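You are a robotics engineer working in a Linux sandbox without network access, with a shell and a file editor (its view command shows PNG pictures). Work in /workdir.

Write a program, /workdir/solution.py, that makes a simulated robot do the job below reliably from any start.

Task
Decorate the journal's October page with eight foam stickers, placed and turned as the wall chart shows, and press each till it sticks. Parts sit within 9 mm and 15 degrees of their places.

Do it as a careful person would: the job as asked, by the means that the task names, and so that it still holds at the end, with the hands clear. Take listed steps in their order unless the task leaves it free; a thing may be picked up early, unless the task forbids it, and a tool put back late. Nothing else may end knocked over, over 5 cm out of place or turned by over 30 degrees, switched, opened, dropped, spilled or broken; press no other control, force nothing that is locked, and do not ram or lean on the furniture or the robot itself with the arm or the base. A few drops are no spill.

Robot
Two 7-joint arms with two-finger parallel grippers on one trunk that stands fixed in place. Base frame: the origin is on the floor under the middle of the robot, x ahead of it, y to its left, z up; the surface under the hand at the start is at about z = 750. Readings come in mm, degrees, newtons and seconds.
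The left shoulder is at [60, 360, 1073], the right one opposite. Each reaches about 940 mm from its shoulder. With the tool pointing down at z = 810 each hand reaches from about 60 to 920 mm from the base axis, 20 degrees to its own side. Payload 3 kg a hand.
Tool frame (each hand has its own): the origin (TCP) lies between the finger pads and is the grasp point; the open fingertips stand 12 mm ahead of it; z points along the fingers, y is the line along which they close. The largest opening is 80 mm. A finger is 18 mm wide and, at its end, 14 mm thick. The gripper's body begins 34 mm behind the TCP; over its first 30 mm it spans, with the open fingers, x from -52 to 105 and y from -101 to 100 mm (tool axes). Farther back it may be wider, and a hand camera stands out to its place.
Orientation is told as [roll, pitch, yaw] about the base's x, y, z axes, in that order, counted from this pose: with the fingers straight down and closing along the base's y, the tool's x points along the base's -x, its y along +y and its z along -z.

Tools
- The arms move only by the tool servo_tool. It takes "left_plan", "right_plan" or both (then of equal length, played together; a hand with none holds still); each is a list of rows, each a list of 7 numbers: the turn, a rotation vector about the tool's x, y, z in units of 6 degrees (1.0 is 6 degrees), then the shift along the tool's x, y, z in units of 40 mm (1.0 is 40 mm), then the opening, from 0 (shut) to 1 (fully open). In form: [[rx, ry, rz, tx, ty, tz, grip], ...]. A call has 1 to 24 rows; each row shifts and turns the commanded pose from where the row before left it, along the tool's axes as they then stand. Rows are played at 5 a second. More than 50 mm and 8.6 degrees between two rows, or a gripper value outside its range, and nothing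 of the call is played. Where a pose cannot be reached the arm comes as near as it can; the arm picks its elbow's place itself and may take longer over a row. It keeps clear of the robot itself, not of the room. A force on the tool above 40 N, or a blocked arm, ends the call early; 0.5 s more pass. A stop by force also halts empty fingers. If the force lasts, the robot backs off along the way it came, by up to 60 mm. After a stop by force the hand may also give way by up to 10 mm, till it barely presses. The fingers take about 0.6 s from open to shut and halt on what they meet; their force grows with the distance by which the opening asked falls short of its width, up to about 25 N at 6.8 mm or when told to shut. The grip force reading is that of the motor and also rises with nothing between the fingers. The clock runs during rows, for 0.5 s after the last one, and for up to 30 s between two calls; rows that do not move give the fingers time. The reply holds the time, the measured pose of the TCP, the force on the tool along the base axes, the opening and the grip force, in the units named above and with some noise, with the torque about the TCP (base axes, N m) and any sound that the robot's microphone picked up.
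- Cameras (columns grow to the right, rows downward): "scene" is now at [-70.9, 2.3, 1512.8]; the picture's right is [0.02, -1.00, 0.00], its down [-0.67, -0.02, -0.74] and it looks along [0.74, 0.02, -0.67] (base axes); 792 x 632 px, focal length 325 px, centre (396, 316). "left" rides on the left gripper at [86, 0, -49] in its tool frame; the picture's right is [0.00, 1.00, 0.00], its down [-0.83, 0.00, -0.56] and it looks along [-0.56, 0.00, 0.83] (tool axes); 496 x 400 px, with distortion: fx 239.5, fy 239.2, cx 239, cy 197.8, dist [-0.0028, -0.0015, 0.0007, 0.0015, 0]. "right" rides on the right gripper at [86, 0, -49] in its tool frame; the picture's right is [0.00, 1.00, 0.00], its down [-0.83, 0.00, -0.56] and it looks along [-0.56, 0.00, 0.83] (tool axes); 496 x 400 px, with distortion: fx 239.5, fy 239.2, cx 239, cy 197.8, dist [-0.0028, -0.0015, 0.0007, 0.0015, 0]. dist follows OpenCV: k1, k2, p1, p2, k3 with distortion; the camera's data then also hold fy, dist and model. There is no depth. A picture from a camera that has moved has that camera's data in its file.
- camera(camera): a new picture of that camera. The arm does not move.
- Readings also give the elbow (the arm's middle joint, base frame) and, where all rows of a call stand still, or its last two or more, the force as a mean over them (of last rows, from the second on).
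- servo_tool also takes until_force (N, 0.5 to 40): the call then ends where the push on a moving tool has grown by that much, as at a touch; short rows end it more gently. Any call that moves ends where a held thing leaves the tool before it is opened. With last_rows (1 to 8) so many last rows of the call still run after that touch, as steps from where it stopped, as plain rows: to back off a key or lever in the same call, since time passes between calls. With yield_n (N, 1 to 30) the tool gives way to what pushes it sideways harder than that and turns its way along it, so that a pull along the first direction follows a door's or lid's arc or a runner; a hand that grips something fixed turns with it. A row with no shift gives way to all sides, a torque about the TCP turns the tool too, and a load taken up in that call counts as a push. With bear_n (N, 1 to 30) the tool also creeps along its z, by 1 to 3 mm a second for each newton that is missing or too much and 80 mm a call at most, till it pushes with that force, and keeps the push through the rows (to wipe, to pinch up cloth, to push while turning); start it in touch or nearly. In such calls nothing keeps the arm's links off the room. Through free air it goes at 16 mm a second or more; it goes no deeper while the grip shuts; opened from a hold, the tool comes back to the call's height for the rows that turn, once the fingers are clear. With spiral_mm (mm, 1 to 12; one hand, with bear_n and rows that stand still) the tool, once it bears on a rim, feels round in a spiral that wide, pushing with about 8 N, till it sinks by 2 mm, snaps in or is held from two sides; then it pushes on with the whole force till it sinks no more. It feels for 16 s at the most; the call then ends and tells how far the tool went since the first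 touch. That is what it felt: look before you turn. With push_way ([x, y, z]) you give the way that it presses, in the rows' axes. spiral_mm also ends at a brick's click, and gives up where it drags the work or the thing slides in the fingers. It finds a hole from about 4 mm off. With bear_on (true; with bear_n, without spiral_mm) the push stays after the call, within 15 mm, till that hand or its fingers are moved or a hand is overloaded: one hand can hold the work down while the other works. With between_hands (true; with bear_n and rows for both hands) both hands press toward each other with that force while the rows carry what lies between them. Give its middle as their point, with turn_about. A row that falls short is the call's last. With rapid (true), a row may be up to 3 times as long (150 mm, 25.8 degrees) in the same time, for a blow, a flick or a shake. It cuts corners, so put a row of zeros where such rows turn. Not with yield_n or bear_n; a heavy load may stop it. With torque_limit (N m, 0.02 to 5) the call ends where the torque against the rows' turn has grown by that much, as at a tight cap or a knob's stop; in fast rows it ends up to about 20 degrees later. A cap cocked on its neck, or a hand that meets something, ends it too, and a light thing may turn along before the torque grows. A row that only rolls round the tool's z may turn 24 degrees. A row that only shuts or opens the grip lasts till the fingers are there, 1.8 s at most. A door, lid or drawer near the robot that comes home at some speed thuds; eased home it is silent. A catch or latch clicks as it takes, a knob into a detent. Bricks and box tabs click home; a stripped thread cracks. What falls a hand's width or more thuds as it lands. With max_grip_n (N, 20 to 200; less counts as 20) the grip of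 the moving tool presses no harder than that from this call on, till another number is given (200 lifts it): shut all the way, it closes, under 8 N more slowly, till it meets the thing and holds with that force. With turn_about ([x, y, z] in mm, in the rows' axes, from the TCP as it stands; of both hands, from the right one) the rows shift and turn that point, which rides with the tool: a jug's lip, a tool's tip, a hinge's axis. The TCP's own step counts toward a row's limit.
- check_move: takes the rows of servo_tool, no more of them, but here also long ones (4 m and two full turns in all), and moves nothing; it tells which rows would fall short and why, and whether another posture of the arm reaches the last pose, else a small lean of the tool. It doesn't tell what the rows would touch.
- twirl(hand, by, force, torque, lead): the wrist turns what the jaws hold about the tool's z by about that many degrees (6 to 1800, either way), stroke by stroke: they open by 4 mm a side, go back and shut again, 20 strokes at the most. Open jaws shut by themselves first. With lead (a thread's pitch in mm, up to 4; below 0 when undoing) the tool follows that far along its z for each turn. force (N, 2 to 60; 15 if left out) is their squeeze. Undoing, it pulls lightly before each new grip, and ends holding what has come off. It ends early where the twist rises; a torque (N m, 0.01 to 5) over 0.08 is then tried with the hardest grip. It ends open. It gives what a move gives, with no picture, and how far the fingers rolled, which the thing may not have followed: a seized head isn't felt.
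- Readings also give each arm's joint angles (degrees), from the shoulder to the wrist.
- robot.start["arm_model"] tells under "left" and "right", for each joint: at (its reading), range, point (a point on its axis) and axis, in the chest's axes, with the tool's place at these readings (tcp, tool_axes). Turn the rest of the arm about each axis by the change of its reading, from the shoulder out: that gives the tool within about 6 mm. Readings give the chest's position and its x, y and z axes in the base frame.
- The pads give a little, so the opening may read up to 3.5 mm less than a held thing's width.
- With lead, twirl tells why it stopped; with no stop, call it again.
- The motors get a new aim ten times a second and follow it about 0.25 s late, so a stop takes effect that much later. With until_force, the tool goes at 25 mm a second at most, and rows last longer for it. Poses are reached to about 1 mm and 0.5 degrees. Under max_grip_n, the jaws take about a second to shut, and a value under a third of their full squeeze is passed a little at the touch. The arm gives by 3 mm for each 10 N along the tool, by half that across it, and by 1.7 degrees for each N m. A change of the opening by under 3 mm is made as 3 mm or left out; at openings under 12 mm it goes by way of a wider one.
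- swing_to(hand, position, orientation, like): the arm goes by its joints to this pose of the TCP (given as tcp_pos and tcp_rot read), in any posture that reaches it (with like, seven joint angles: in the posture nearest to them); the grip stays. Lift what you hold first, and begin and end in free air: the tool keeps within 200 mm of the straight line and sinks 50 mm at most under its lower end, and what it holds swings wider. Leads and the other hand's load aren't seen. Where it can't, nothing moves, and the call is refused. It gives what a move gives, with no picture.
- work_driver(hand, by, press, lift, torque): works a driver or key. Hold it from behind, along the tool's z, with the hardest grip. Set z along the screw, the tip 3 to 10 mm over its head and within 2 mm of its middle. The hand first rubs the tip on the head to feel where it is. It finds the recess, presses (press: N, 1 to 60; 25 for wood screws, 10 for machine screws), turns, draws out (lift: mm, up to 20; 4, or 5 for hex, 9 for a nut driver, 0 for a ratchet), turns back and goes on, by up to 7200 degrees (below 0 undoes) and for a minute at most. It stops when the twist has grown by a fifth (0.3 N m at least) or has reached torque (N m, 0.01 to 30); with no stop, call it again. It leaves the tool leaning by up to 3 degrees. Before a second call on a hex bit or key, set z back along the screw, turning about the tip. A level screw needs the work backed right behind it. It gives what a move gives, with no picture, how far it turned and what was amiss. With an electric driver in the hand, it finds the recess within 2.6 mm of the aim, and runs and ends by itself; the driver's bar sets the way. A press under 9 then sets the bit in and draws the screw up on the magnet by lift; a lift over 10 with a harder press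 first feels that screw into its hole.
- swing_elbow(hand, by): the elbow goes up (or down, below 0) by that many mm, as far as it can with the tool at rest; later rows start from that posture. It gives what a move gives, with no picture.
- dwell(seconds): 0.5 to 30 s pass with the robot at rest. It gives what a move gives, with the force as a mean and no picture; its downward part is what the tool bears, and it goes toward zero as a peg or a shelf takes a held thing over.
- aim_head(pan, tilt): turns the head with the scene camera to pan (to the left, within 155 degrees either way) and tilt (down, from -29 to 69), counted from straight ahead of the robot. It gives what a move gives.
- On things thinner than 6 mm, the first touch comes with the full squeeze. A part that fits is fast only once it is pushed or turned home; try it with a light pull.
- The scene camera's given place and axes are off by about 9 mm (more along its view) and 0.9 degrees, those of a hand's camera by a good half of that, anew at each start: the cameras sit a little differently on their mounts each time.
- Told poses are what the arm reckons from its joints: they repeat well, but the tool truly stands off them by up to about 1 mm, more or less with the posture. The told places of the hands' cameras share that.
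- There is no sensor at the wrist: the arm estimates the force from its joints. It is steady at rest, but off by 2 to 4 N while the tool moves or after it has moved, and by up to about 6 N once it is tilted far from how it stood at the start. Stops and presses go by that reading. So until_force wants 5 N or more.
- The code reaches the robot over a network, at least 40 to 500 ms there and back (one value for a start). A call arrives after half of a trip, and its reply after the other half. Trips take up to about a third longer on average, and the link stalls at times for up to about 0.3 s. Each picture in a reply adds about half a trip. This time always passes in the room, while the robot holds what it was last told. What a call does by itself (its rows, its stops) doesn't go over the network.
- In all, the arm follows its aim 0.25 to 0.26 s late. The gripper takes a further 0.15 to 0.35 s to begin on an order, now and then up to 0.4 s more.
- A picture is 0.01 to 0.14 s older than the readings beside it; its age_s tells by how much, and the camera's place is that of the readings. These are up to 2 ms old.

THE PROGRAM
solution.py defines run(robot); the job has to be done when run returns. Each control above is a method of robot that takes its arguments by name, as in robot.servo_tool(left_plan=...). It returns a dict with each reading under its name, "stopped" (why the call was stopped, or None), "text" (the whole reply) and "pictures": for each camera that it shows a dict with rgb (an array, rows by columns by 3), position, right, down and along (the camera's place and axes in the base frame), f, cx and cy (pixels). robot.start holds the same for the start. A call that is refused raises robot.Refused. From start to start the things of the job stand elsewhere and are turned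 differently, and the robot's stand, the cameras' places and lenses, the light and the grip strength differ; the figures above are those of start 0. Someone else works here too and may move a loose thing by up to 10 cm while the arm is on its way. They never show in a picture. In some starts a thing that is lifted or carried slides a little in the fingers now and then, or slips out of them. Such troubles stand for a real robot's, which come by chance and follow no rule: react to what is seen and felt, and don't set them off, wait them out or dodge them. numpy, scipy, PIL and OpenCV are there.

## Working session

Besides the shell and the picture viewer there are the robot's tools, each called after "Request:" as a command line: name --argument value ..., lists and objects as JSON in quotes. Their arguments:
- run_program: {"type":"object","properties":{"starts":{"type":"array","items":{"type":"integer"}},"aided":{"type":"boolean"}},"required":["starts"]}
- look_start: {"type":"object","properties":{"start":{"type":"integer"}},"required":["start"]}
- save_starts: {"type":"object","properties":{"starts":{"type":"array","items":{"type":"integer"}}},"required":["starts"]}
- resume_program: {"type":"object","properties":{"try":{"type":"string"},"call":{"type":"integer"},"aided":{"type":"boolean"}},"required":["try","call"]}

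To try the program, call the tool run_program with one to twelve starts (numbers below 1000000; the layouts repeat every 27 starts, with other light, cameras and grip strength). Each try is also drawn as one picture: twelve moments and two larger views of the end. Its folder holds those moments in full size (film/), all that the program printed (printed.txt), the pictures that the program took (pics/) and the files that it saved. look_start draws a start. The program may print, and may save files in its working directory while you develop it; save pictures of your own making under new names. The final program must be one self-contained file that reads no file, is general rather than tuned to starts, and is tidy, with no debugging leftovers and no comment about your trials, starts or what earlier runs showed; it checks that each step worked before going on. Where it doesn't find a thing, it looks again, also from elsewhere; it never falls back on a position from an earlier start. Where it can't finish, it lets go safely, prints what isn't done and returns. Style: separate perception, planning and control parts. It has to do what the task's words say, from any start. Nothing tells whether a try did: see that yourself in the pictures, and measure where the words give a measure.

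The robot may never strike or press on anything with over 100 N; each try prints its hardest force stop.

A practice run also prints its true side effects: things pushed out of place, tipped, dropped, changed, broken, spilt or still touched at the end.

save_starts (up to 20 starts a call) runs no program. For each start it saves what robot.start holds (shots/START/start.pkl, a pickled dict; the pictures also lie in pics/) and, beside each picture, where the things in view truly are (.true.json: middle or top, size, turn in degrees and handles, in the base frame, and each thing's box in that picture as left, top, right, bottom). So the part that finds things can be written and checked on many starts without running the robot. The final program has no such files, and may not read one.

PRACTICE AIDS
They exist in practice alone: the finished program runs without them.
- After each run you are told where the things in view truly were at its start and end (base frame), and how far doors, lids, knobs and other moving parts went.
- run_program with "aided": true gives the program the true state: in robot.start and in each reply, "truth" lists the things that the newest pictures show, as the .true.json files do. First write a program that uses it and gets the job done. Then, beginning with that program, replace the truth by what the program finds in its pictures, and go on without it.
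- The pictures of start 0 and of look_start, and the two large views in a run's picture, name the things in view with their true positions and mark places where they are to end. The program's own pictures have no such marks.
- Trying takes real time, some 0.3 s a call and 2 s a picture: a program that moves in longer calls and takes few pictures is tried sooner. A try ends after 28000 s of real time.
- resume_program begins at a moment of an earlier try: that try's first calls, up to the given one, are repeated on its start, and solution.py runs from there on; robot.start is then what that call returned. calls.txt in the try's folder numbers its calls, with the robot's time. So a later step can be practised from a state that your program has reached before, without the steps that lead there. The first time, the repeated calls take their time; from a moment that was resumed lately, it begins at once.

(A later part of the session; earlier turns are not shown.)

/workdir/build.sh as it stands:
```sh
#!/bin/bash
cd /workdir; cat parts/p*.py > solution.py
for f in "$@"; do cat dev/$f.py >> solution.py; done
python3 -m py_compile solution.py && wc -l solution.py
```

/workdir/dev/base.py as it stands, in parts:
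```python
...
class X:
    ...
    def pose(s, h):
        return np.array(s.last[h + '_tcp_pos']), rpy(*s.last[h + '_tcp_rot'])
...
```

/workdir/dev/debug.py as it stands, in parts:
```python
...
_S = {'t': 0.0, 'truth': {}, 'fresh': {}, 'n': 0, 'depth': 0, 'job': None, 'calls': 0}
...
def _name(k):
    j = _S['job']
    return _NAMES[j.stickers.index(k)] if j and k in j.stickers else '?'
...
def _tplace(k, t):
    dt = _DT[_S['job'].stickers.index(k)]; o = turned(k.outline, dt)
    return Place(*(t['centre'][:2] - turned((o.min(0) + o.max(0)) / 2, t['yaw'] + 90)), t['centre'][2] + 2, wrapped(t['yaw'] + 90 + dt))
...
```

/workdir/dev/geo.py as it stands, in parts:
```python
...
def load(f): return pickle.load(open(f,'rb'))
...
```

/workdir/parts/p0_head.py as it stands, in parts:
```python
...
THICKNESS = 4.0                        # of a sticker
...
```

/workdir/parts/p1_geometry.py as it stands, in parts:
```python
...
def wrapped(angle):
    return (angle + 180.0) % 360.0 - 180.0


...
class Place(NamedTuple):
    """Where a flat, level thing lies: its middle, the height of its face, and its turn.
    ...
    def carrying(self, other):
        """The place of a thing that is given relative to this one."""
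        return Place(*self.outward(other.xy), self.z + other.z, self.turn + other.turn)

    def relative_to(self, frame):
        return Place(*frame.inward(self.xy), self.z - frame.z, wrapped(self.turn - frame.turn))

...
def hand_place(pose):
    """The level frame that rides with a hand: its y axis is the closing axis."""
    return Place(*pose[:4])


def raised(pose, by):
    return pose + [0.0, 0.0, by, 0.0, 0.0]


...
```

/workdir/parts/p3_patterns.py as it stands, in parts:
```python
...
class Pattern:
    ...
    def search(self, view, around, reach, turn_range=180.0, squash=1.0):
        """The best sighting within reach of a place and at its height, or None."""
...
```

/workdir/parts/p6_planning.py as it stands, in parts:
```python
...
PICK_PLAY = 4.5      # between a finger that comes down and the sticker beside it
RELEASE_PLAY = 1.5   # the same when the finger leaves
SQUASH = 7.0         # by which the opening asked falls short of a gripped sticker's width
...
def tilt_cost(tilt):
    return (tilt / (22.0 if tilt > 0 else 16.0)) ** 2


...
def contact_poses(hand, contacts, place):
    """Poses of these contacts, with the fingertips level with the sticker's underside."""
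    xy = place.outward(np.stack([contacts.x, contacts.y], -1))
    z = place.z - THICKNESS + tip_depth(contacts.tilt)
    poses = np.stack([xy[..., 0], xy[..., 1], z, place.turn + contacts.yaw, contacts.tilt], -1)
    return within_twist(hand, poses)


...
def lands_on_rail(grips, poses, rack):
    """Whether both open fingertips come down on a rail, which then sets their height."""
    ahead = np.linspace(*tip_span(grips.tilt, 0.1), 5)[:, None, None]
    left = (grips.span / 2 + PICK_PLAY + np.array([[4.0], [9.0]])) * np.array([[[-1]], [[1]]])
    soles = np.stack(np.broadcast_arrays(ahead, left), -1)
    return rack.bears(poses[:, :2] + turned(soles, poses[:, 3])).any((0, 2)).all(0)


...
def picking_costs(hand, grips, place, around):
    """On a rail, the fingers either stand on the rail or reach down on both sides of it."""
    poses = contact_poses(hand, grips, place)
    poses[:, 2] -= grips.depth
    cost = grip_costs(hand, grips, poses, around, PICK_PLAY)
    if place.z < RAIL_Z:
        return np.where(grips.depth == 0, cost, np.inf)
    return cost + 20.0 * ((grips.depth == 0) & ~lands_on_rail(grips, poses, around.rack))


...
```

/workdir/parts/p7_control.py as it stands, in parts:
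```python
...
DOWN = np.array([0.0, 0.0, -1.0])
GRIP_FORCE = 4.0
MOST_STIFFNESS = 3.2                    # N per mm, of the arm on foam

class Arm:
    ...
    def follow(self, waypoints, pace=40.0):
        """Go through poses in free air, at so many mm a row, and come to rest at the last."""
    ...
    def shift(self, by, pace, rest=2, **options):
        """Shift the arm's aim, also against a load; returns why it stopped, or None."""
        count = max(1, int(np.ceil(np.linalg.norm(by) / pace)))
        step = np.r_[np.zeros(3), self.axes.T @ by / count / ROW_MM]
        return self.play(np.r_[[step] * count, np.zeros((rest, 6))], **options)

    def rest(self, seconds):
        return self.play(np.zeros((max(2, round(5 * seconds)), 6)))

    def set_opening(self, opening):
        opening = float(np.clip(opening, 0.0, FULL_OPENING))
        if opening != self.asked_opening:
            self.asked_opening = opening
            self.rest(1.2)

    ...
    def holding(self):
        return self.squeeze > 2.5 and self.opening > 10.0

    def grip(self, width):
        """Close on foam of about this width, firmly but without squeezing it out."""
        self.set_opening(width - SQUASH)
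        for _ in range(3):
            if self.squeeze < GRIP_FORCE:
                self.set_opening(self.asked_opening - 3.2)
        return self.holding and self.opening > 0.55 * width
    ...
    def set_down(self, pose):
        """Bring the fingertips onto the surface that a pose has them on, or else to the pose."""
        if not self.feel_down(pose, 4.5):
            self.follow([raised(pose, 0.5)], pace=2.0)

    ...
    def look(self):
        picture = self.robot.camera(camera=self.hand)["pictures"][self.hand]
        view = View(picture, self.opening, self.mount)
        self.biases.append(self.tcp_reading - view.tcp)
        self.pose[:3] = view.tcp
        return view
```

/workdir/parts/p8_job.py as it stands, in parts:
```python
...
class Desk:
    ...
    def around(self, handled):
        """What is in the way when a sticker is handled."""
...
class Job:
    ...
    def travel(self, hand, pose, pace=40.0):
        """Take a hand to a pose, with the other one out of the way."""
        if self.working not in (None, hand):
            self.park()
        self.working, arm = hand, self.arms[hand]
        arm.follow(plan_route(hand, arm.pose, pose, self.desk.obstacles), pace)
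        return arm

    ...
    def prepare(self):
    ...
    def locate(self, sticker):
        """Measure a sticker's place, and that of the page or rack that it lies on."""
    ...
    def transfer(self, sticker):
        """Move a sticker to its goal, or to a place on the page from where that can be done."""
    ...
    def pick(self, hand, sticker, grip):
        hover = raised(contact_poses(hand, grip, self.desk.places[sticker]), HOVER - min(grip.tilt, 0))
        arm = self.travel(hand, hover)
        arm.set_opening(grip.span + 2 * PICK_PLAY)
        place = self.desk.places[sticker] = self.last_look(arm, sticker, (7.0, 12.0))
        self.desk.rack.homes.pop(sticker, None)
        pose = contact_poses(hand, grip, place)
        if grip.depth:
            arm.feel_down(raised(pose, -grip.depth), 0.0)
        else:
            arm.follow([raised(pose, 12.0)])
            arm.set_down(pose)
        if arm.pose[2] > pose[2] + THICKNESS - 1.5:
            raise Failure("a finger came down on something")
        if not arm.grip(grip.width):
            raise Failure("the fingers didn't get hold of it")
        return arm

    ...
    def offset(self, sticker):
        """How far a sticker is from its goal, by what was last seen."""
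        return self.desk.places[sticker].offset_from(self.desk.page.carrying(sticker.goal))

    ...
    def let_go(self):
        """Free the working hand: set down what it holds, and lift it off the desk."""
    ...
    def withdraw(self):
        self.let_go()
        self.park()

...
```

```bash
cd /workdir && cat runs/014*/grips.txt | sed -E 's/ dz [^|]*\|/ |/; s/\| laid.*//; s/ +/ /g; s/moved //g; s/ open / o/; s/ base / b/; s/ turn / r/g; s/ tilt / i/g' | sort -k2,2 -s | cut -c1-125
```

```text
chocolate cake <x-4.9 y3.6 yaw336 t-8 d0.0 o31.5 w31.5 s0 c0.7> FAIL the left arm was stopped: stopped in row 3 (left hand): 
OK chocolate cake y66 t25 w24.9 b1.1 | o20.1 sq 5.8 [ 0. -0.] r1 i0 | z 11 sq 5.4 [ 0. -0.1] r1 i0 
OK chocolate cake y0 t0 w30.4 b0.8 | o25.5 sq 4.9 [-0. 0.] r-1 i0 | z 12 sq 5.3 [ 0.4 -0.5] r-1 i0 
MISS chocolate cake y354 t-20 w30.9 b0.9 | o13.6 sq 0.0 [7. 3.2] r-38 i0 | z 0 sq 0.1 [7.3 3.2] r-38 i0 
OK chocolate cake y18 t-8 w30.0 b1.9 | o20.7 sq 4.5 [8.7 1.7] r-28 i0 | z 12 sq 4.2 [8.5 1.6] r-28 i0 
OK chocolate cake y252 t25 w24.8 b1.0 | o20.1 sq 5.8 [0. 0.] r0 i0 | z 12 sq 6.4 [ 0.9 -0.3] r0 i0 
OK chocolate cake y336 t-8 w31.5 b0.5 | o26.2 sq 5.1 [0.8 0.1] r-7 i0 | z 12 sq 5.1 [0.3 0.1] r-7 i0 
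OK cupcake y6 t-8 w25.4 b1.0 | o20.4 sq 5.9 [1.3 0.9] r-6 i1 | z 12 sq 5.2 [1.2 0.2] r-6 i2 
LOST cupcake y6 t-20 w25.5 b1.7 | o18.4 sq 8.7 [6.2 0.5] r-7 i0 | z 0 sq 0.1 STOP [9.8 7.1] r-8 i0 
OK cupcake y66 t25 w34.0 b1.7 | o28.9 sq 4.7 [0. 0.] r0 i0 | z 12 sq 4.7 [ 0.5 -0.2] r0 i0 
OK cupcake y78 t14 w33.8 b0.8 | o25.2 sq 5.2 [ 6.8 -0.4] r-28 i0 | z 12 sq 4.4 [7.2 0.2] r-28 i0 
OK cupcake y102 t14 w30.5 b0.6 | o25.2 sq 4.9 [-1.2 0.3] r-8 i0 | z 11 sq 5.0 [-1.6 0.3] r-8 i0 
OK cupcake y114 t8 w30.9 b0.5 | o25.8 sq 4.6 [-0. 0.] r1 i0 | z 12 sq 4.4 [-0.1 -0. ] r1 i0 
OK cupcake y66 t-20 w34.0 b1.3 | o28.9 sq 4.6 [ 0.9 -0.4] r0 i0 | z 12 sq 3.7 [ 0.5 -0.5] r0 i0 
OK donut y6 t8 w32.4 b0.8 | o24.1 sq 6.0 [7. 0.4] r25 i4 | z 13 sq 7.0 [6.6 0.1] r25 i4 
OK donut y342 t-25 w30.4 b0.9 | o25.2 sq 4.4 [-0.1 -1. ] r0 i0 | z 12 sq 4.6 [ 0.4 -0.2] r0 i0 
OK donut y342 t-20 w30.4 b0.8 | o25.2 sq 4.4 [-0.1 -1. ] r1 i0 | z 12 sq 4.4 [ 0.4 -0.3] r1 i0 
OK donut y12 t-25 w32.8 b1.3 | o27.5 sq 5.3 [ 0.8 -0.6] r0 i0 | z 12 sq 4.6 [ 0.4 -0.3] r0 i0 
OK donut y348 t-8 w30.8 b0.6 | o23.1 sq 8.0 [ 2. -0.4] r7 i1 | z 12 sq 8.3 [ 2.4 -0.8] r7 i1 
OK donut y36 t0 w34.2 b0.6 | o26.2 sq 7.5 [0. 0.] r0 i1 | z 12 sq 7.1 [ 0.4 -0.7] r0 i1 
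OK donut y336 t-20 w30.3 b0.8 | o25.2 sq 4.3 [0. 0.] r0 i0 | z 12 sq 4.7 [ 0.8 -0.5] r0 i0 
OK donut y42 t0 w34.2 b0.5 | o28.8 sq 4.3 [-0.6 -0.7] r-4 i0 | z 12 sq 4.4 [-1.2 -0.4] r-4 i0 
OK donut y66 t8 w33.3 b0.8 | o27.8 sq 4.2 [0. 0.] r-1 i0 | z 12 sq 4.5 [-0.1 0.5] r-1 i0 
OK donut y354 t14 w31.8 b1.2 | o25.9 sq 4.1 [ 4.1 -0.2] r14 i1 | z 12 sq 3.6 [ 3.8 -0.5] r14 i0 
OK donut y234 t8 w33.9 b0.5 | o28.2 sq 5.5 [-0.5 0.9] r0 i0 | z 12 sq 4.3 [-1.1 1.2] r-0 i0 
OK donut y168 t-25 w31.0 b0.8 | o25.6 sq 5.1 [-0.1 1. ] r0 i0 | z 11 sq 5.5 [-0.5 0.3] r0 i0 
OK donut y144 t0 w30.4 b0.4 | o25.0 sq 4.7 [0.9 0.5] r0 i0 | z 12 sq 5.1 [ 0.3 -0.1] r0 i0 
OK donut y174 t20 w31.7 b1.4 | o23.0 sq 8.6 [-4. 0.3] r18 i1 | z 12 sq 9.0 [-3.8 0.7] r18 i1 
OK ice cream y240 t-8 w45.0 b0.8 | o40.5 sq 5.0 [ 1. -1.9] r3 i0 | z 12 sq 4.7 [ 0.9 -1.1] r3 i0 
OK ice cream y264 t-20 w45.5 b1.3 | o40.1 sq 4.1 [ 4.6 -0.2] r-13 i0 | z 12 sq 4.3 [ 4.9 -0.3] r-13 i0 
OK ice cream y18 t0 w45.0 b1.9 | o36.7 sq 5.6 [-1.2 -0.7] r3 i0 | z 12 sq 5.2 [-0.7 -0.9] r3 i0 
OK ice cream y90 t8 w45.4 b0.5 | o39.8 sq 4.2 [-3.5 0.3] r-8 i0 | z 12 sq 4.6 [-3.2 0.6] r-8 i0 
OK ice cream y66 t0 w45.5 b1.7 | o40.5 sq 4.6 [-3.1 3.1] r10 i1 | z 12 sq 5.4 [-4.1 3.4] r10 i1 
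LOST ice cream y48 t14 w46.9 b1.0 | o38.8 sq 7.3 [-3.7 1.4] r-10 i0 | z 0 sq 0.0 STOP [-4.7 -0.6] r-11 i0 
OK ice cream y348 t14 w41.3 b1.3 | o33.3 sq 6.3 [0. 0.] r0 i0 | z 12 sq 6.3 [-0. -0.1] r0 i1 
OK ice cream y282 t8 w47.9 b1.4 | o39.4 sq 5.0 [-1.3 0.8] r4 i0 | z 12 sq 5.6 [-1.8 0.5] r4 i0 
OK ice cream y198 t-8 w45.0 b1.9 | o36.0 sq 4.0 [5.6 0.9] r12 i0 | z 12 sq 4.6 [5.9 1.3] r12 i0 
OK ice cream y168 t-25 w41.3 b1.7 | o33.7 sq 5.9 [-0.2 1. ] r0 i0 | z 12 sq 6.3 [-0.2 1. ] r-0 i0 
OK ice cream y162 t-25 w41.9 b1.6 | o33.7 sq 6.1 [-1.1 -0.2] r-3 i0 | z 12 sq 6.0 [-1.1 0.3] r-3 i0 
OK ice cream y234 t-8 w46.1 b0.8 | o40.8 sq 5.1 [ 1.3 -1.3] r-5 i0 | z 12 sq 4.8 [ 0.8 -1.9] r-3 i0 
OK ice cream y276 t25 w45.8 b1.1 | o37.7 sq 6.8 [-2. -0.] r1 i0 | z 12 sq 7.1 [-2.2 -0.2] r1 i0 
OK ice cream y354 t0 w41.5 b1.4 | o33.7 sq 6.5 [-0.9 -0.2] r-1 i0 | z 12 sq 6.2 [-0.1 0.3] r-1 i0 
OK ice lolly y318 t8 w29.4 b1.1 | o24.5 sq 4.7 [0. 0.] r1 i0 | z 12 sq 4.7 [ 0.4 -0.2] r6 i1 
OK ice lolly y12 t-8 w32.2 b1.1 | o23.8 sq 5.6 [ 3.5 -1.5] r26 i1 | z 12 sq 6.1 [ 4.2 -2.2] r26 i1 
OK ice lolly y312 t-8 w28.9 b1.1 | o24.1 sq 4.8 [0. 0.] r0 i0 | z 12 sq 4.7 [0.1 0.8] r0 i0 
OK ice lolly y324 t-20 w30.0 b1.5 | o25.2 sq 5.1 [ 0.1 -1. ] r1 i0 | z 12 sq 4.6 [-0.1 -0.8] r1 i0 
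OK ice lolly y42 t25 w32.1 b0.6 | o26.5 sq 5.4 [0. 0.] r0 i0 | z 11 sq 5.7 [0.1 0.5] r-1 i0 
OK ice lolly y336 t-20 w30.2 b0.8 | o25.2 sq 4.9 [0. 0.] r0 i0 | z 12 sq 4.7 [-0.1 -0.3] r-1 i0 
OK ice lolly y6 t8 w31.7 b1.3 | o26.5 sq 5.8 [0. 0.] r0 i0 | z 12 sq 5.5 [-0. -0.5] r0 i0 
OK ice cream y48 t-25 w46.6 b2.0 | o41.3 sq 4.4 [0.8 1.6] r-9 i1 | z 12 sq 5.1 [0.9 1.6] r-9 i1 
OK ice cream y324 t8 w44.8 b1.4 | o33.0 sq 6.0 [7.7 0.2] r-24 i0 | z 12 sq 5.7 [7.4 0.1] r-24 i0 
OK ice cream y270 t-20 w45.3 b0.8 | o39.4 sq 5.0 [2.4 0.5] r-5 i0 | z 12 sq 4.3 [2.8 0.2] r-5 i0 
OK ice cream y216 t-25 w47.7 b1.2 | o41.6 sq 4.5 [ 0. -1.] r0 i0 | z 11 sq 5.1 [-0.3 -1.3] r0 i1 
OK ice cream y300 t-20 w49.2 b1.7 | o39.4 sq 4.7 [-4.2 -1.6] r-10 i2 | z 13 sq 4.5 STOP [-4.6 -2.7] r-14 i2 
LOST ice cream y270 t14 w45.3 b0.7 | o39.4 sq 4.9 [-4.7 0.3] r-6 i0 | z 0 sq 0.0 STOP [-5.1 -1.8] r-7 i0 
MISS ice cream y300 t8 w49.2 b1.4 | o32.6 sq 0.1 [67.1 -4.6] r-175 i0 | z 0 sq 0.1 [67.5 -4.5] r-175 i0 
MISS ice cream y126 t0 w48.7 b1.7 | o32.3 sq 0.0 [-22.1 4. ] r-58 i0 | z 0 sq 0.0 [-21.8 4.1] r-58 i0 
OK ice cream y102 t20 w46.8 b2.0 | o32.6 sq 20.2 [-1.2 0.8] r-1 i0 | z 12 sq 5.9 [-1.2 0.7] r-1 i0 
OK ice cream y84 t8 w45.6 b0.7 | o40.0 sq 5.2 [-6.9 0.4] r-13 i2 | z 12 sq 4.1 [-6.4 0.3] r-13 i2 
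OK ice cream y156 t14 w43.4 b1.4 | o37.1 sq 4.0 [0. 0.] r0 i0 | z 12 sq 3.7 [-0.2 0.3] r0 i0 
OK ice cream y228 t8 w47.1 b0.8 | o41.3 sq 5.3 [-5.2 -0.4] r-11 i0 | z 10 sq 4.4 [-1.5 -0.6] r-9 i2 
OK ice cream y276 t-8 w46.1 b0.9 | o40.3 sq 4.1 [ 0.6 -0.8] r0 i0 | z 12 sq 3.5 [ 0.5 -0.3] r0 i0 
LOST ice cream y348 t-8 w42.1 b0.9 | o33.3 sq 7.4 [ 0.3 -1.4] r0 i0 | z 0 sq 0.1 STOP [ 2.5 -1.5] r0 i0 
OK ice lolly y330 t20 w30.3 b1.0 | o25.0 sq 5.0 [ 0. -0.] r1 i0 | z 12 sq 4.9 [0.3 0.1] r1 i0 
OK ice lolly y306 t-8 w28.5 b0.7 | o22.7 sq 6.7 [0.9 0.6] r3 i0 | z 12 sq 6.2 [0.6 0.5] r3 i0 
OK ice lolly y342 t0 w30.1 b0.4 | o24.3 sq 5.8 [ 1. -0.] r0 i0 | z 11 sq 5.9 [ 0.7 -0.6] r-1 i0 
OK ice lolly y336 t-25 w30.3 b0.8 | o25.0 sq 5.1 [0. 0.] r0 i1 | z 12 sq 5.0 [0.2 0.1] r0 i1 
OK ice lolly y42 t-25 w32.4 b0.6 | o27.2 sq 4.9 [0. 0.] r0 i0 | z 11 sq 5.4 [-0.4 0.7] r0 i0 
OK ice lolly y354 t0 w30.3 b0.8 | o25.0 sq 5.5 [-0.2 -1. ] r0 i0 | z 12 sq 5.9 [ 0. -0.3] r-0 i0 
OK ice lolly y246 t0 w32.8 b0.6 | o27.2 sq 5.0 [0. 0.] r0 i0 | z 12 sq 5.0 [-0.3 0.2] r0 i0 
OK macaron y252 t-25 w43.0 b0.6 | o38.1 sq 4.3 [0. 0.] r0 i0 | z 11 sq 4.7 [ 0.4 -0.3] r0 i0 
OK macaron y252 t0 w43.0 b0.6 | o35.4 sq 7.6 [0. 0.] r0 i0 | z 12 sq 8.1 [1. 0.2] r0 i0 
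OK macaron y354 t-25 w24.2 b1.0 | o19.7 sq 6.0 [2. 0.3] r-7 i1 | z 12 sq 6.4 [1.8 0.5] r-7 i1 
OK macaron y72 t8 w43.0 b0.6 | o37.7 sq 4.3 [-0. -0.] r1 i0 | z 11 sq 4.4 [-0.2 -0.5] r1 i0 
OK macaron y84 t20 w43.6 b0.9 | o36.0 sq 7.3 [ 0.2 -1. ] r3 i0 | z 11 sq 8.0 [-0.3 -0.3] r3 i0 
OK macaron y72 t14 w43.0 b0.6 | o37.7 sq 4.9 [-0. -0.] r1 i0 | z 12 sq 4.9 [-0.8 -0.2] r0 i0 
OK macaron y0 t-25 w23.5 b0.6 | o19.4 sq 7.4 [-0. 0.] r-1 i2 | z 11 sq 7.8 [0.3 0.1] r-1 i2 
MISS strawberry y48 t25 w26.5 b1.6 | o9.9 sq 0.4 [-9.9 1.8] r34 i1 | z 0 sq 0.1 [-9.6 2.1] r34 i0 
OK strawberry y168 t25 w25.0 b0.7 | o19.7 sq 4.8 [0. 0.] r0 i0 | z 12 sq 4.5 [ 0.2 -0.4] r0 i0 
OK strawberry y216 t0 w25.8 b0.8 | o20.1 sq 4.4 [ 0.2 -1. ] r2 i0 | z 12 sq 4.7 [-0.4 -1.1] r2 i0 
OK strawberry y156 t20 w24.6 b0.6 | o19.4 sq 5.4 [0. 0.] r0 i0 | z 12 sq 5.3 [-0.7 0.6] r-0 i0 
OK strawberry y156 t25 w24.6 b0.7 | o19.4 sq 5.5 [0.4 0.9] r1 i0 | z 11 sq 5.3 [0.5 0.4] r1 i0 
OK strawberry y144 t0 w26.1 b1.2 | o18.7 sq 6.9 [1.2 0.7] r-7 i5 | z 13 sq 6.9 [1.2 0.4] r-7 i4 
OK strawberry y204 t-25 w25.9 b0.7 | o18.4 sq 7.5 [-0.4 -1.3] r0 i0 | z 12 sq 7.4 [-0.6 -1.4] r-0 i0 
```

```bash
cd /workdir && python3 - <<'E'
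def edit(p, *pairs):
    s=open(p).read()
    for a,b in pairs:
        assert s.count(a)==1,(p,a,s.count(a))
        s=s.replace(a,b)
    open(p,'w').write(s)
edit('parts/p7_control.py',('''        return self.squeeze > 2.5 and self.opening > 10.0

    def grip(self, width):
        """Close on foam of about this width, firmly but without squeezing it out."""
        self.set_opening(width - SQUASH)
        for _ in range(3):
            if self.squeeze < GRIP_FORCE:
                self.set_opening(self.asked_opening - 3.2)''','''        return self.squeeze > 1.0 and self.opening > 10.0

    def grip(self, width, squash):
        """Close on foam of about this width, and further while it gives too little resistance."""
        self.set_opening(width - squash)
        for _ in range(3):
            if self.squeeze < 0.6 * FOAM_STIFFNESS * squash:
                self.set_opening(self.asked_opening - LEAST_GRIP_STEP)'''),
('GRIP_FORCE = 4.0\n','LEAST_GRIP_STEP = 3.1\nFOAM_STIFFNESS = 0.73                   # N of squeeze per mm that the opening asked falls short\n'))
edit('parts/p8_job.py',('arm.grip(grip.width)','arm.grip(grip.width, SQUASH if grip.depth else 4.0)'))
edit('parts/p6_planning.py',('cost + 20.0 * ((grips.depth == 0) & ~lands_on_rail(grips, poses, around.rack))','cost + (grips.depth == 0) * np.where(lands_on_rail(grips, poses, around.rack), 1.0, 20.0)'))
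E
cat > dev/e13.py <<'E'

def run(robot):
    job = Job(robot); job.prepare(); desk = job.desk
    seed = int(abs(robot.start['left_tcp_pos'][0] * 10 + robot.start['right_tcp_pos'][1] * 130))
    rng = np.random.default_rng(seed); out = open('grips.txt', 'w'); rec = []
    def true(k):
        t = _S['fresh'].get('foam %s sticker' % _name(k)); return (_tplace(k, t), t['tilt']) if t else (None, None)
    for j in ([6, 3, 5], [6, 2, 4], [7, 0, 6], [1, 3, 2])[seed % 4]:
        k = job.stickers[j]; G = job.grips[k]; goal = k.goal
        k.goal = Place(-35, 0, THICKNESS, 0.0)
        def centre():
            for _ in range(3):
                try:
                    job.locate(k)
                    if job.offset(k)[0] < 25: return True
                    job.transfer(k)
                except Failure: job.let_go()
        base = np.array([c - tilt_cost(t) for c, t in zip(G.cost, G.tilt)])
        if not centre(): continue
        for n in range(22):
            try:
                p = desk.places[k]
                tilt = [0, -25, 0, 14, -14, 0, 20, -20, 8, 25][rng.integers(10)]
                ok = (G.tilt == tilt) & (base < 3.0) & (G.depth == 0)
                ok &= picking_costs('left', G, p, desk.around(k)) < 3
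                if not ok.any(): continue
                i = rng.choice(np.nonzero(ok)[0]); g = G[i]
                lift = rng.choice([0, 0, 1.0]) if tilt == 0 else 0.0
                squash = rng.choice([3.0, 4.0])
                arm = job.travel('left', raised(contact_poses('left', g, p), 30 - min(tilt, 0))); arm.set_opening(g.span + 2 * PICK_PLAY)
                s = k.pattern.search(arm.look(), p, 25, 60); t0, _ = true(k)
                if not s:
                    if not centre(): break
                    continue
                p = s.place; pose = contact_poses('left', g, p)
                arm.set_down(pose); dz = arm.pose[2] - pose[2]
                if lift: arm.shift(-DOWN * lift, 1.0); dz = arm.pose[2] - pose[2]
                first = arm.grip(g.width, squash); o1, s1 = arm.opening, arm.squeeze; h0 = hand_place(arm.pose)
                stop = arm.shift(-DOWN * 10, 4.0)
                stop = stop or arm.shift(np.array([-50., 20, 0]), 15) or arm.shift(np.array([50., -20, 0]), 15) or arm.rest(4.0)
                held, o2, s2 = arm.holding, arm.opening, arm.squeeze
                if held: arm.set_down(np.r_[h0.xy, pose[2:]] + np.r_[np.clip(desk.page.carrying(k.goal).xy - p.xy, -10, 10), 0, 0, 0])
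                h1 = hand_place(arm.pose)
                arm.set_opening(g.span + 2 * RELEASE_PLAY); arm.follow([raised(arm.pose, 45)], 15); arm.set_opening(70)
                v = arm.look(); q, qt = true(k)
                s = k.pattern.search(v, p, 40, 180)
                if s: q = s.place; desk.places[k] = q
                r0, r1 = p.relative_to(h0), (q or p).relative_to(h1)
                rec.append((j, tuple(g), base[i], lift, squash, first, held, s1, s2, *(r1.xy - r0.xy), wrapped(r1.turn - r0.turn)))
                print('OK  ' if held else 'LOST' if first else 'MISS', _name(k)[:7], 'y%.0f t%.0f w%.1f b%.1f h%.1f q%.0f| o%.1f s%.1f s%.1f' % (g.yaw, g.tilt, g.width, base[i], dz, squash, o1, s1, s2), r1.xy - r0.xy, 'r%.0f' % wrapped(r1.turn - r0.turn), file=out, flush=True)
                pickle.dump((rec, [s.outline for s in job.stickers]), open('grips.pkl', 'wb'))
                if not s or job.offset(k)[0] > 30:
                    if not centre(): break
            except Failure as f:
                print('FAIL', _name(k), f, file=out, flush=True); job.let_go()
        k.goal = goal
        try: job.locate(k); job.transfer(k)
        except Failure: job.let_go()
    job.withdraw()
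E
./build.sh debug e13; python3 - <<'E'
import pickle,glob
for s in range(27):
    d=pickle.load(open(f'/workdir/shots/{s}/start.pkl','rb')); print(s, int(abs(d['left_tcp_pos'][0]*10+d['right_tcp_pos'][1]*130))%4, end=' | ')
E
```

```text
1774 solution.py
0 2 | 1 1 | 2 0 | 3 3 | 4 1 | 5 2 | 6 1 | 7 3 | 8 3 | 9 3 | 10 2 | 11 1 | 12 1 | 13 3 | 14 0 | 15 0 | 16 1 | 17 2 | 18 1 | 19 0 | 20 0 | 21 3 | 22 1 | 23 1 | 24 1 | 25 1 | 26 2 | 
```

```bash
cd /workdir && ls && wc -l parts/* dev/*.py && cat build.sh && cat parts/p0_head.py parts/p1_geometry.py
```

```text
__pycache__
build.sh
dev
parts
pics
runs
shots
solution.py
start0
view
    46 parts/p0_head.py
   107 parts/p1_geometry.py
   146 parts/p2_view.py
   100 parts/p3_patterns.py
   131 parts/p4_chart.py
   132 parts/p5_desk.py
   338 parts/p6_planning.py
   141 parts/p7_control.py
   489 parts/p8_job.py
    55 dev/base.py
    10 dev/brief.py
     9 dev/crop.py
    85 dev/debug.py
    22 dev/e1.py
    51 dev/e10.py
    73 dev/e11.py
    31 dev/e12.py
    59 dev/e13.py
    35 dev/e2.py
    44 dev/e3.py
    20 dev/e4.py
    22 dev/e5.py
    28 dev/e6.py
    43 dev/e7.py
    51 dev/e8.py
    54 dev/e9.py
    13 dev/errlog.py
    19 dev/geo.py
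    27 dev/knock.py
    39 dev/lib.py
    17 dev/mont.py
    19 dev/presslog.py
    37 dev/t_cal.py
    26 dev/t_cal2.py
    29 dev/t_cal3.py
    52 dev/t_cal4.py
    15 dev/t_cal5.py
    26 dev/t_cal6.py
    33 dev/t_cal7.py
    14 dev/t_chart.py
    59 dev/t_chart0.py
    14 dev/t_desk.py
    19 dev/t_lolly.py
    18 dev/t_match.py
    25 dev/t_match2.py
    16 dev/t_out.py
    19 dev/t_pads.py
    38 dev/t_plan.py
    13 dev/t_shape.py
    17 dev/t_stereo.py
  2926 total
#!/bin/bash
cd /workdir; cat parts/p*.py > solution.py
for f in "$@"; do cat dev/$f.py >> solution.py; done
python3 -m py_compile solution.py && wc -l solution.py
"""Decorate the journal's October page with foam stickers, as the wall chart shows.

The chart is read with a hand camera: it gives the look, outline and place of every sticker
and the lettering by which the page is recognised. Each sticker is then found, gripped by its
edges, laid on the page, measured, pressed, and nudged to see that it holds.

Lengths are in mm, angles in degrees, forces in N; places are in the base frame unless said
otherwise. The parts of this file: geometry, perception, planning, control, and the job.
"""

from dataclasses import dataclass
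from functools import cached_property
from itertools import chain, product
from typing import NamedTuple

import cv2
import numpy as np
from scipy import ndimage
from scipy.optimize import least_squares
from scipy.spatial import cKDTree
from scipy.spatial.transform import Rotation

HANDS = ("left", "right")
STICKER_COUNT = 8

# The things of the job.
TABLE_Z = 750.0
PAGE_SIZE = np.array([210.0, 140.0])   # from bottom to top, and across
PAGE_Z = TABLE_Z + 7.0                 # face of the page
RAIL_Z = TABLE_Z + 28.0                # top of the rack's rails
RAIL_WIDTH = 12.0
RACK_FLOOR_Z = TABLE_Z + 8.0
THICKNESS = 4.0                        # of a sticker
BORDER = 1.5                           # white rim of a sticker around what is seen of its print

# The gripper, in tool axes.
FULL_OPENING = 80.0
TIP_REACH = 12.0                       # fingertips ahead of the TCP
FINGER_HALF_WIDTH = 9.0
FINGER_THICKNESS = 14.0
CAMERA_AT = np.array([86.0, 0.0, -49.2])
CAMERA_SLANT = 34.2                    # between the camera's view and the fingers


class Failure(Exception):
    """A step could not be done; the text says why."""


# ---------------------------------------------------------------------------------------------
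# Geometry
# ---------------------------------------------------------------------------------------------

def wrapped(angle):
    return (angle + 180.0) % 360.0 - 180.0


def heading(angle):
    """Level unit vectors at these angles from the x axis."""
    return np.stack([np.cos(np.radians(angle)), np.sin(np.radians(angle))], -1)


def bearing(vector):
    return np.degrees(np.arctan2(vector[..., 1], vector[..., 0]))


def turned(points, angle):
    """Plane points turned about the origin; points and angles broadcast."""
    points = np.asarray(points, float)
    cos, sin = np.cos(np.radians(angle)), np.sin(np.radians(angle))
    x, y = points[..., 0], points[..., 1]
    return np.stack([cos * x - sin * y, sin * x + cos * y], -1)


def at_height(points, z):
    points = np.asarray(points, float)
    return np.concatenate([points, np.broadcast_to(z, points.shape[:-1])[..., None]], -1)


def unit(vectors):
    return vectors / np.maximum(np.linalg.norm(vectors, axis=-1, keepdims=True), 1e-9)


def grid(xs, ys):
    """All pairs of the two, indexed [x, y]."""
    return np.stack(np.meshgrid(xs, ys, indexing="ij"), -1)


def disc(diameter):
    return cv2.getStructuringElement(cv2.MORPH_ELLIPSE, (int(diameter) | 1,) * 2)


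class Place(NamedTuple):
    """Where a flat, level thing lies: its middle, the height of its face, and its turn.

    The thing's own x axis points to its top as the chart shows it, its y axis to its left.
    """
    x: float
    y: float
    z: float
    turn: float

    @property
    def xy(self):
        return np.array([self.x, self.y])

    def outward(self, points):
        """Plane points in the thing's own axes -> in the axes that the place is given in."""
        return self.xy + turned(points, self.turn)

    def inward(self, points):
        return turned(np.asarray(points) - self.xy, -self.turn)

    def carrying(self, other):
        """The place of a thing that is given relative to this one."""
        return Place(*self.outward(other.xy), self.z + other.z, self.turn + other.turn)

    def relative_to(self, frame):
        return Place(*frame.inward(self.xy), self.z - frame.z, wrapped(self.turn - frame.turn))

    def offset_from(self, other):
        """Level distance and difference in turn."""
        return np.linalg.norm(self.xy - other.xy), abs(wrapped(self.turn - other.turn))


# A hand's pose is an array [x, y, z, yaw, tilt]: the TCP, the turn about the vertical, and the
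# lean about the closing axis, which so stays level. A positive tilt raises the hand's camera.

def tool_axes(poses):
    """Matrices whose columns are the tool's x, y and z axes."""
    yaw, tilt = np.radians(poses[..., 3]), np.radians(poses[..., 4])
    cos_y, sin_y, cos_t, sin_t = np.cos(yaw), np.sin(yaw), np.cos(tilt), np.sin(tilt)
    return np.stack([np.stack([-cos_y * cos_t, -sin_y * cos_t, sin_t], -1),
                     np.stack([-sin_y, cos_y, 0 * yaw], -1),
                     np.stack([-cos_y * sin_t, -sin_y * sin_t, -cos_t], -1)], -1)


def hand_place(pose):
    """The level frame that rides with a hand: its y axis is the closing axis."""
    return Place(*pose[:4])


def raised(pose, by):
    return pose + [0.0, 0.0, by, 0.0, 0.0]


def tip_depth(tilt):
    """How far the fingers' lowest edge lies under the TCP."""
    tilt = np.radians(np.abs(tilt))
    return TIP_REACH * np.cos(tilt) + FINGER_HALF_WIDTH * np.sin(tilt)


def box_corners(low, high):
    return np.array(list(product(*zip(low, high))), float)
```

```bash
cd /workdir && cat parts/p2_view.py parts/p3_patterns.py
```

```text
# ---------------------------------------------------------------------------------------------
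# Perception: pictures
# ---------------------------------------------------------------------------------------------

class View:
    """A picture of a hand camera, with the pose of the tool that it was taken from."""

    def __init__(self, picture, opening, mount):
        """mount: how the camera sits off its told place; a shift in tool axes, and a roll."""
        self.picture, self.opening = picture, opening
        self.rgb = np.asarray(picture["rgb"], np.float32)
        self.lens = np.array([[picture["f"], 0, picture["cx"]],
                              [0, picture.get("fy", picture["f"]), picture["cy"]], [0, 0, 1]])
        self.distortion = np.array(picture.get("dist", np.zeros(5)), float)
        told = unit(np.array([picture["right"], picture["down"], picture["along"]], float))
        cos, sin = heading(CAMERA_SLANT)
        self.axes = told.T @ [[0, 1, 0], [-cos, 0, -sin], [-sin, 0, cos]]
        self.tcp = picture["position"] - self.axes @ CAMERA_AT
        self.eye = self.from_tool(CAMERA_AT + mount[:3])
        self.camera_axes = Rotation.from_euler("z", mount[3], degrees=True).as_matrix() @ told

    def with_mount(self, mount):
        return View(self.picture, self.opening, mount)

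    def from_tool(self, points):
        return self.tcp + points @ self.axes.T

    def pixels(self, points):
        """Column and row of base-frame points; far outside for what lies beside or behind."""
        local = (points - self.eye) @ self.camera_axes.T
        depth = np.maximum(local[..., 2], 0.3 * np.linalg.norm(local, axis=-1))
        x, y = local[..., 0] / depth, local[..., 1] / depth
        k1, k2, p1, p2, k3 = self.distortion
        r2 = np.minimum(x * x + y * y, 2.0)
        gain = 1 + r2 * (k1 + r2 * (k2 + r2 * k3))
        x, y = (x * gain + 2 * p1 * x * y + p2 * (r2 + 2 * x * x),
                y * gain + 2 * p2 * x * y + p1 * (r2 + 2 * y * y))
        pixels = np.stack([x, y], -1) * np.diag(self.lens)[:2] + self.lens[:2, 2]
        return np.where(local[..., 2:] > 0, pixels, -1e4)

    def rays(self, pixels):
        """Base-frame directions of pixels, of length 1 along the camera's view."""
        flat = cv2.undistortPoints(np.asarray(pixels, float).reshape(-1, 1, 2), self.lens,
                                   self.distortion)
        return at_height(flat[:, 0], 1.0) @ self.camera_axes

    def on_level(self, pixels, z):
        rays = self.rays(pixels)
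        return (self.eye + rays * (z - self.eye[2]) / np.minimum(rays[:, 2:], -1e-3))[:, :2]

    def sample(self, layer, points):
        """Values of a layer of the picture at a two-dimensional array of base-frame points."""
        return cv2.remap(layer, self.pixels(points).astype(np.float32), None, cv2.INTER_LINEAR)

    @cached_property
    def free(self):
        """1 where the hand's own fingers don't hide the scene."""
        free = np.ones(self.rgb.shape[:2], np.float32)
        inner = self.opening / 2
        pad = box_corners((-9.5, inner - 0.5, -11), (9.5, inner + 15, TIP_REACH + 0.5))
        shank = np.r_[box_corners((-9.5, inner + 3, -8), (9.5, inner + 17, -8)),
                      box_corners((-11, inner - 1, -40), (11, inner + 27, -40))]
        for side, part in product((-1, 1), (pad, shank)):
            corners = self.pixels(self.from_tool(part * [1, side, 1]))
            cv2.fillConvexPoly(free, cv2.convexHull(np.round(corners).astype(np.int32)), 0.0)
        return free

    @cached_property
    def logs(self):
        """Logarithms of red, green and blue: shade and colour cast only add to them."""
        return np.log(cv2.GaussianBlur(self.rgb, (0, 0), 0.6) + 10.0)

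    @cached_property
    def colour(self):
        """Red against green, yellow against blue, and brightness."""
        mix = np.float32([[1.0, -1.0, 0.0], [0.5, 0.5, -1.0], [0.2, 0.2, 0.2]])
        return self.logs @ mix.T

    @cached_property
    def ink(self):
        """How much darker than their surroundings thin strokes are."""
        ink = cv2.morphologyEx(self.logs[..., :2].mean(2), cv2.MORPH_BLACKHAT, disc(11))
        return cv2.GaussianBlur(ink, (0, 0), 0.7)


def first_edge(profile):
    """Where a profile that starts on a light ground first drops, to a fraction of a pixel."""
    drops = np.maximum(-np.diff(np.log(profile + 10.0)), 0.0)
    peak = int(np.argmax(drops > 0.4 * drops.max()))
    while peak + 1 < len(drops) and drops[peak + 1] > drops[peak]:
        peak += 1
    around = np.arange(max(peak - 2, 0), min(peak + 2, len(drops)))
    return np.average(around + 0.5, weights=np.maximum(-np.diff(profile)[around], 1e-6))


def pad_marks(view, side):
    """Column of a black pad's innermost bump and row of its front edge, or None.

    The fingers must be open and seen against something evenly light.
    """
    grey = cv2.GaussianBlur(view.rgb.mean(2), (0, 0), 0.6)
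    middle = view.pixels(view.from_tool(np.array([0.0, side * (view.opening / 2 + 3), 2.0])))
    left, top = np.maximum(np.round(middle - 55).astype(int), 0)
    window = grey[top:top + 110, left:left + 110]
    black, light = np.percentile(window, [4, 70])
    dark = (window < black + 0.3 * (light - black)).astype(np.uint8)
    count, labels, stats, _ = cv2.connectedComponentsWithStats(
        cv2.morphologyEx(dark, cv2.MORPH_OPEN, disc(7)))
    if light < 2 * black or count < 2:
        return None
    rows, columns = np.nonzero(labels == 1 + np.argmax(stats[1:, cv2.CC_STAT_AREA]))
    rows, columns = rows + top, columns + left
    if not 1000 < len(rows) < 5000:
        return None
    front, start = rows.min(), side * (np.min(side * columns) - 12)
    across = grey[front + 14:front + 30, start + side * np.arange(20)]
    bump = np.sort([first_edge(profile) for profile in across])[2:8].mean()
    front_column = int(np.median(columns[rows <= front + 2]))
    along = grey[front - 8:front + 6, front_column - 4:front_column + 5].mean(1)
    ground = np.r_[across[:, :4].ravel(), along[:3]]
    if np.ptp(ground) > 0.2 * ground.mean():
        return None
    return start + side * bump, front - 8 + first_edge(along)


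PAD_BUMP = np.array([-6.0, -2.1, 4.0])     # tool axes; y counts from the half opening
PAD_FRONT = np.array([9.0, 5.0, 9.3])


def measure_mount(view):
    """How the camera truly sits on the hand, from where it sees the two pads; or None."""
    marks = {side: pad_marks(view, side) for side in (-1, 1)}
    if None in marks.values():
        return None

    def misfit(mount):
        trial, errors = view.with_mount(mount), []
        for side, seen in marks.items():
            points = (np.array([PAD_BUMP, PAD_FRONT]) + [0, view.opening / 2, 0]) * [1, side, 1]
            errors.extend(np.diag(trial.pixels(view.from_tool(points))) - seen)
        return errors

    mount = least_squares(misfit, np.zeros(4)).x
    return mount if np.linalg.norm(mount[:3]) < 16 and abs(mount[3]) < 3 else None


# ---------------------------------------------------------------------------------------------
# Perception: finding known flat pictures
# ---------------------------------------------------------------------------------------------

FINE = 2    # pixels per mm of the patterns cut from the chart


class Sighting(NamedTuple):
    place: Place
    score: float    # correlation with the pattern; 1 is a perfect match


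def standardised(values):
    values = values - values.mean(0)
    return values.ravel() / max(np.linalg.norm(values), 1e-9)


class Pattern:
    """A flat picture of known size, cut from the chart, that can be looked for in views."""

    def __init__(self, layer, sheet, mask, middle, least_score):
        """layer: name of the views' layer that sheet is from; middle: in pixels of sheet."""
        self.layer, self.least_score = layer, least_score
        self.sheet, self.mask, self.middle = np.atleast_3d(sheet), mask.astype(np.float32), middle
        self.points = (np.argwhere(mask) - middle) / FINE
        self.values = self.sheet[mask]
        self.radius = int(np.linalg.norm(self.points, axis=1).max()) + 2

    def stencil(self, turn):
        """The pattern so turned, at one pixel per mm: its mask and its standardised values."""
        span = np.arange(-self.radius, self.radius + 1)
        source = (self.middle + FINE * turned(grid(span, span), -turn))[..., ::-1]
        source = source.astype(np.float32)
        mask = cv2.remap(self.mask, source, None, cv2.INTER_LINEAR) > 0.5
        soft = cv2.GaussianBlur(self.sheet, (0, 0), FINE)
        values = np.atleast_3d(cv2.remap(soft, source, None, cv2.INTER_LINEAR))
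        values[mask] = standardised(values[mask]).reshape(-1, values.shape[2])
        return mask.astype(np.float32), values * mask[..., None]

    def search(self, view, around, reach, turn_range=180.0, squash=1.0):
        """The best sighting within reach of a place and at its height, or None."""
        span = np.arange(-int(reach) - self.radius, int(reach) + self.radius + 1)
        points = at_height(around.xy + grid(span, span), around.z)
        seen = view.sample(view.free, points) > 0.99
        if seen.sum() < 0.5 * len(self.points) / FINE ** 2:
            return None
        plan = np.atleast_3d(view.sample(getattr(view, self.layer), points))
        plan = (plan - np.median(plan[seen], 0)) * seen[..., None]
        plan = np.atleast_3d(cv2.GaussianBlur(plan, (0, 0), 0.8))
        channels, power = cv2.split(plan), np.sum(plan ** 2, 2)
        floor = 0.1 * self.values.var(0).sum()
        step = min(12.0, 200.0 / self.radius)
        peaks = []
        for turn in around.turn + step * np.arange(-(turn_range // step), turn_range // step + 1):
            mask, values = self.stencil(turn)
            area = mask.sum()
            sums = sum(cv2.matchTemplate(channel, mask, cv2.TM_CCORR) ** 2 for channel in channels)
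            spread = cv2.matchTemplate(power, mask, cv2.TM_CCORR) - sums / area
            score = (cv2.matchTemplate(plan, values, cv2.TM_CCORR)
                     / np.sqrt(np.maximum(spread, floor * area)))
            best = np.unravel_index(np.argmax(score), score.shape)
            peaks.append((score[best], Place(*(around.xy + best - int(reach)), around.z, turn)))
        peaks.sort(key=lambda peak: -peak[0])
        fits = [self.refine([view], place, squash=squash) for _, place in peaks[:3]]
        best = max(fits, key=lambda fit: fit.score)
        return best if best.score >= self.least_score else None

    def spread_out(self, place, view, squash):
        """The pattern's points at a place, narrowed along the viewing hand's closing axis."""
        points = turned(self.points[::2], place.turn)
        closing = view.axes[:2, 1]
        points = points + np.outer(points @ closing, closing) * (squash - 1.0)
        return at_height(place.xy + points, place.z)[None]

    def refine(self, views, place, free_height=False, squash=1.0):
        """Fit the place so that the pattern agrees best with all the views."""
        shown = [view.sample(view.free, self.spread_out(place, view, squash))[0] > 0.99
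                 for view in views]
        if min(part.mean() for part in shown) < 0.6:
            return Sighting(place, 0.0)
        wanted = np.concatenate([standardised(self.values[::2][part]) for part in shown])

        def observed(guess):
            return np.concatenate([standardised(view.sample(
                getattr(view, self.layer), self.spread_out(Place(*guess), view, squash))[0][part])
                for view, part in zip(views, shown)])

        steps = np.diag([0.4, 0.4, 0.4, 30.0 / self.radius])
        steps = steps if free_height else steps[[0, 1, 3]]
        guess = np.array(place, float)
        for _ in range(20):
            slopes = np.stack([observed(guess + s) - observed(guess - s) for s in steps], 1) / 2
            change = np.linalg.lstsq(slopes, wanted - observed(guess), rcond=None)[0]
            guess += np.clip(change, -3, 3) @ steps
            if np.abs(change).max() < 0.03:
                break
        guess[3] = wrapped(guess[3])
        return Sighting(Place(*guess), float(observed(guess) @ wanted) / len(views))
```

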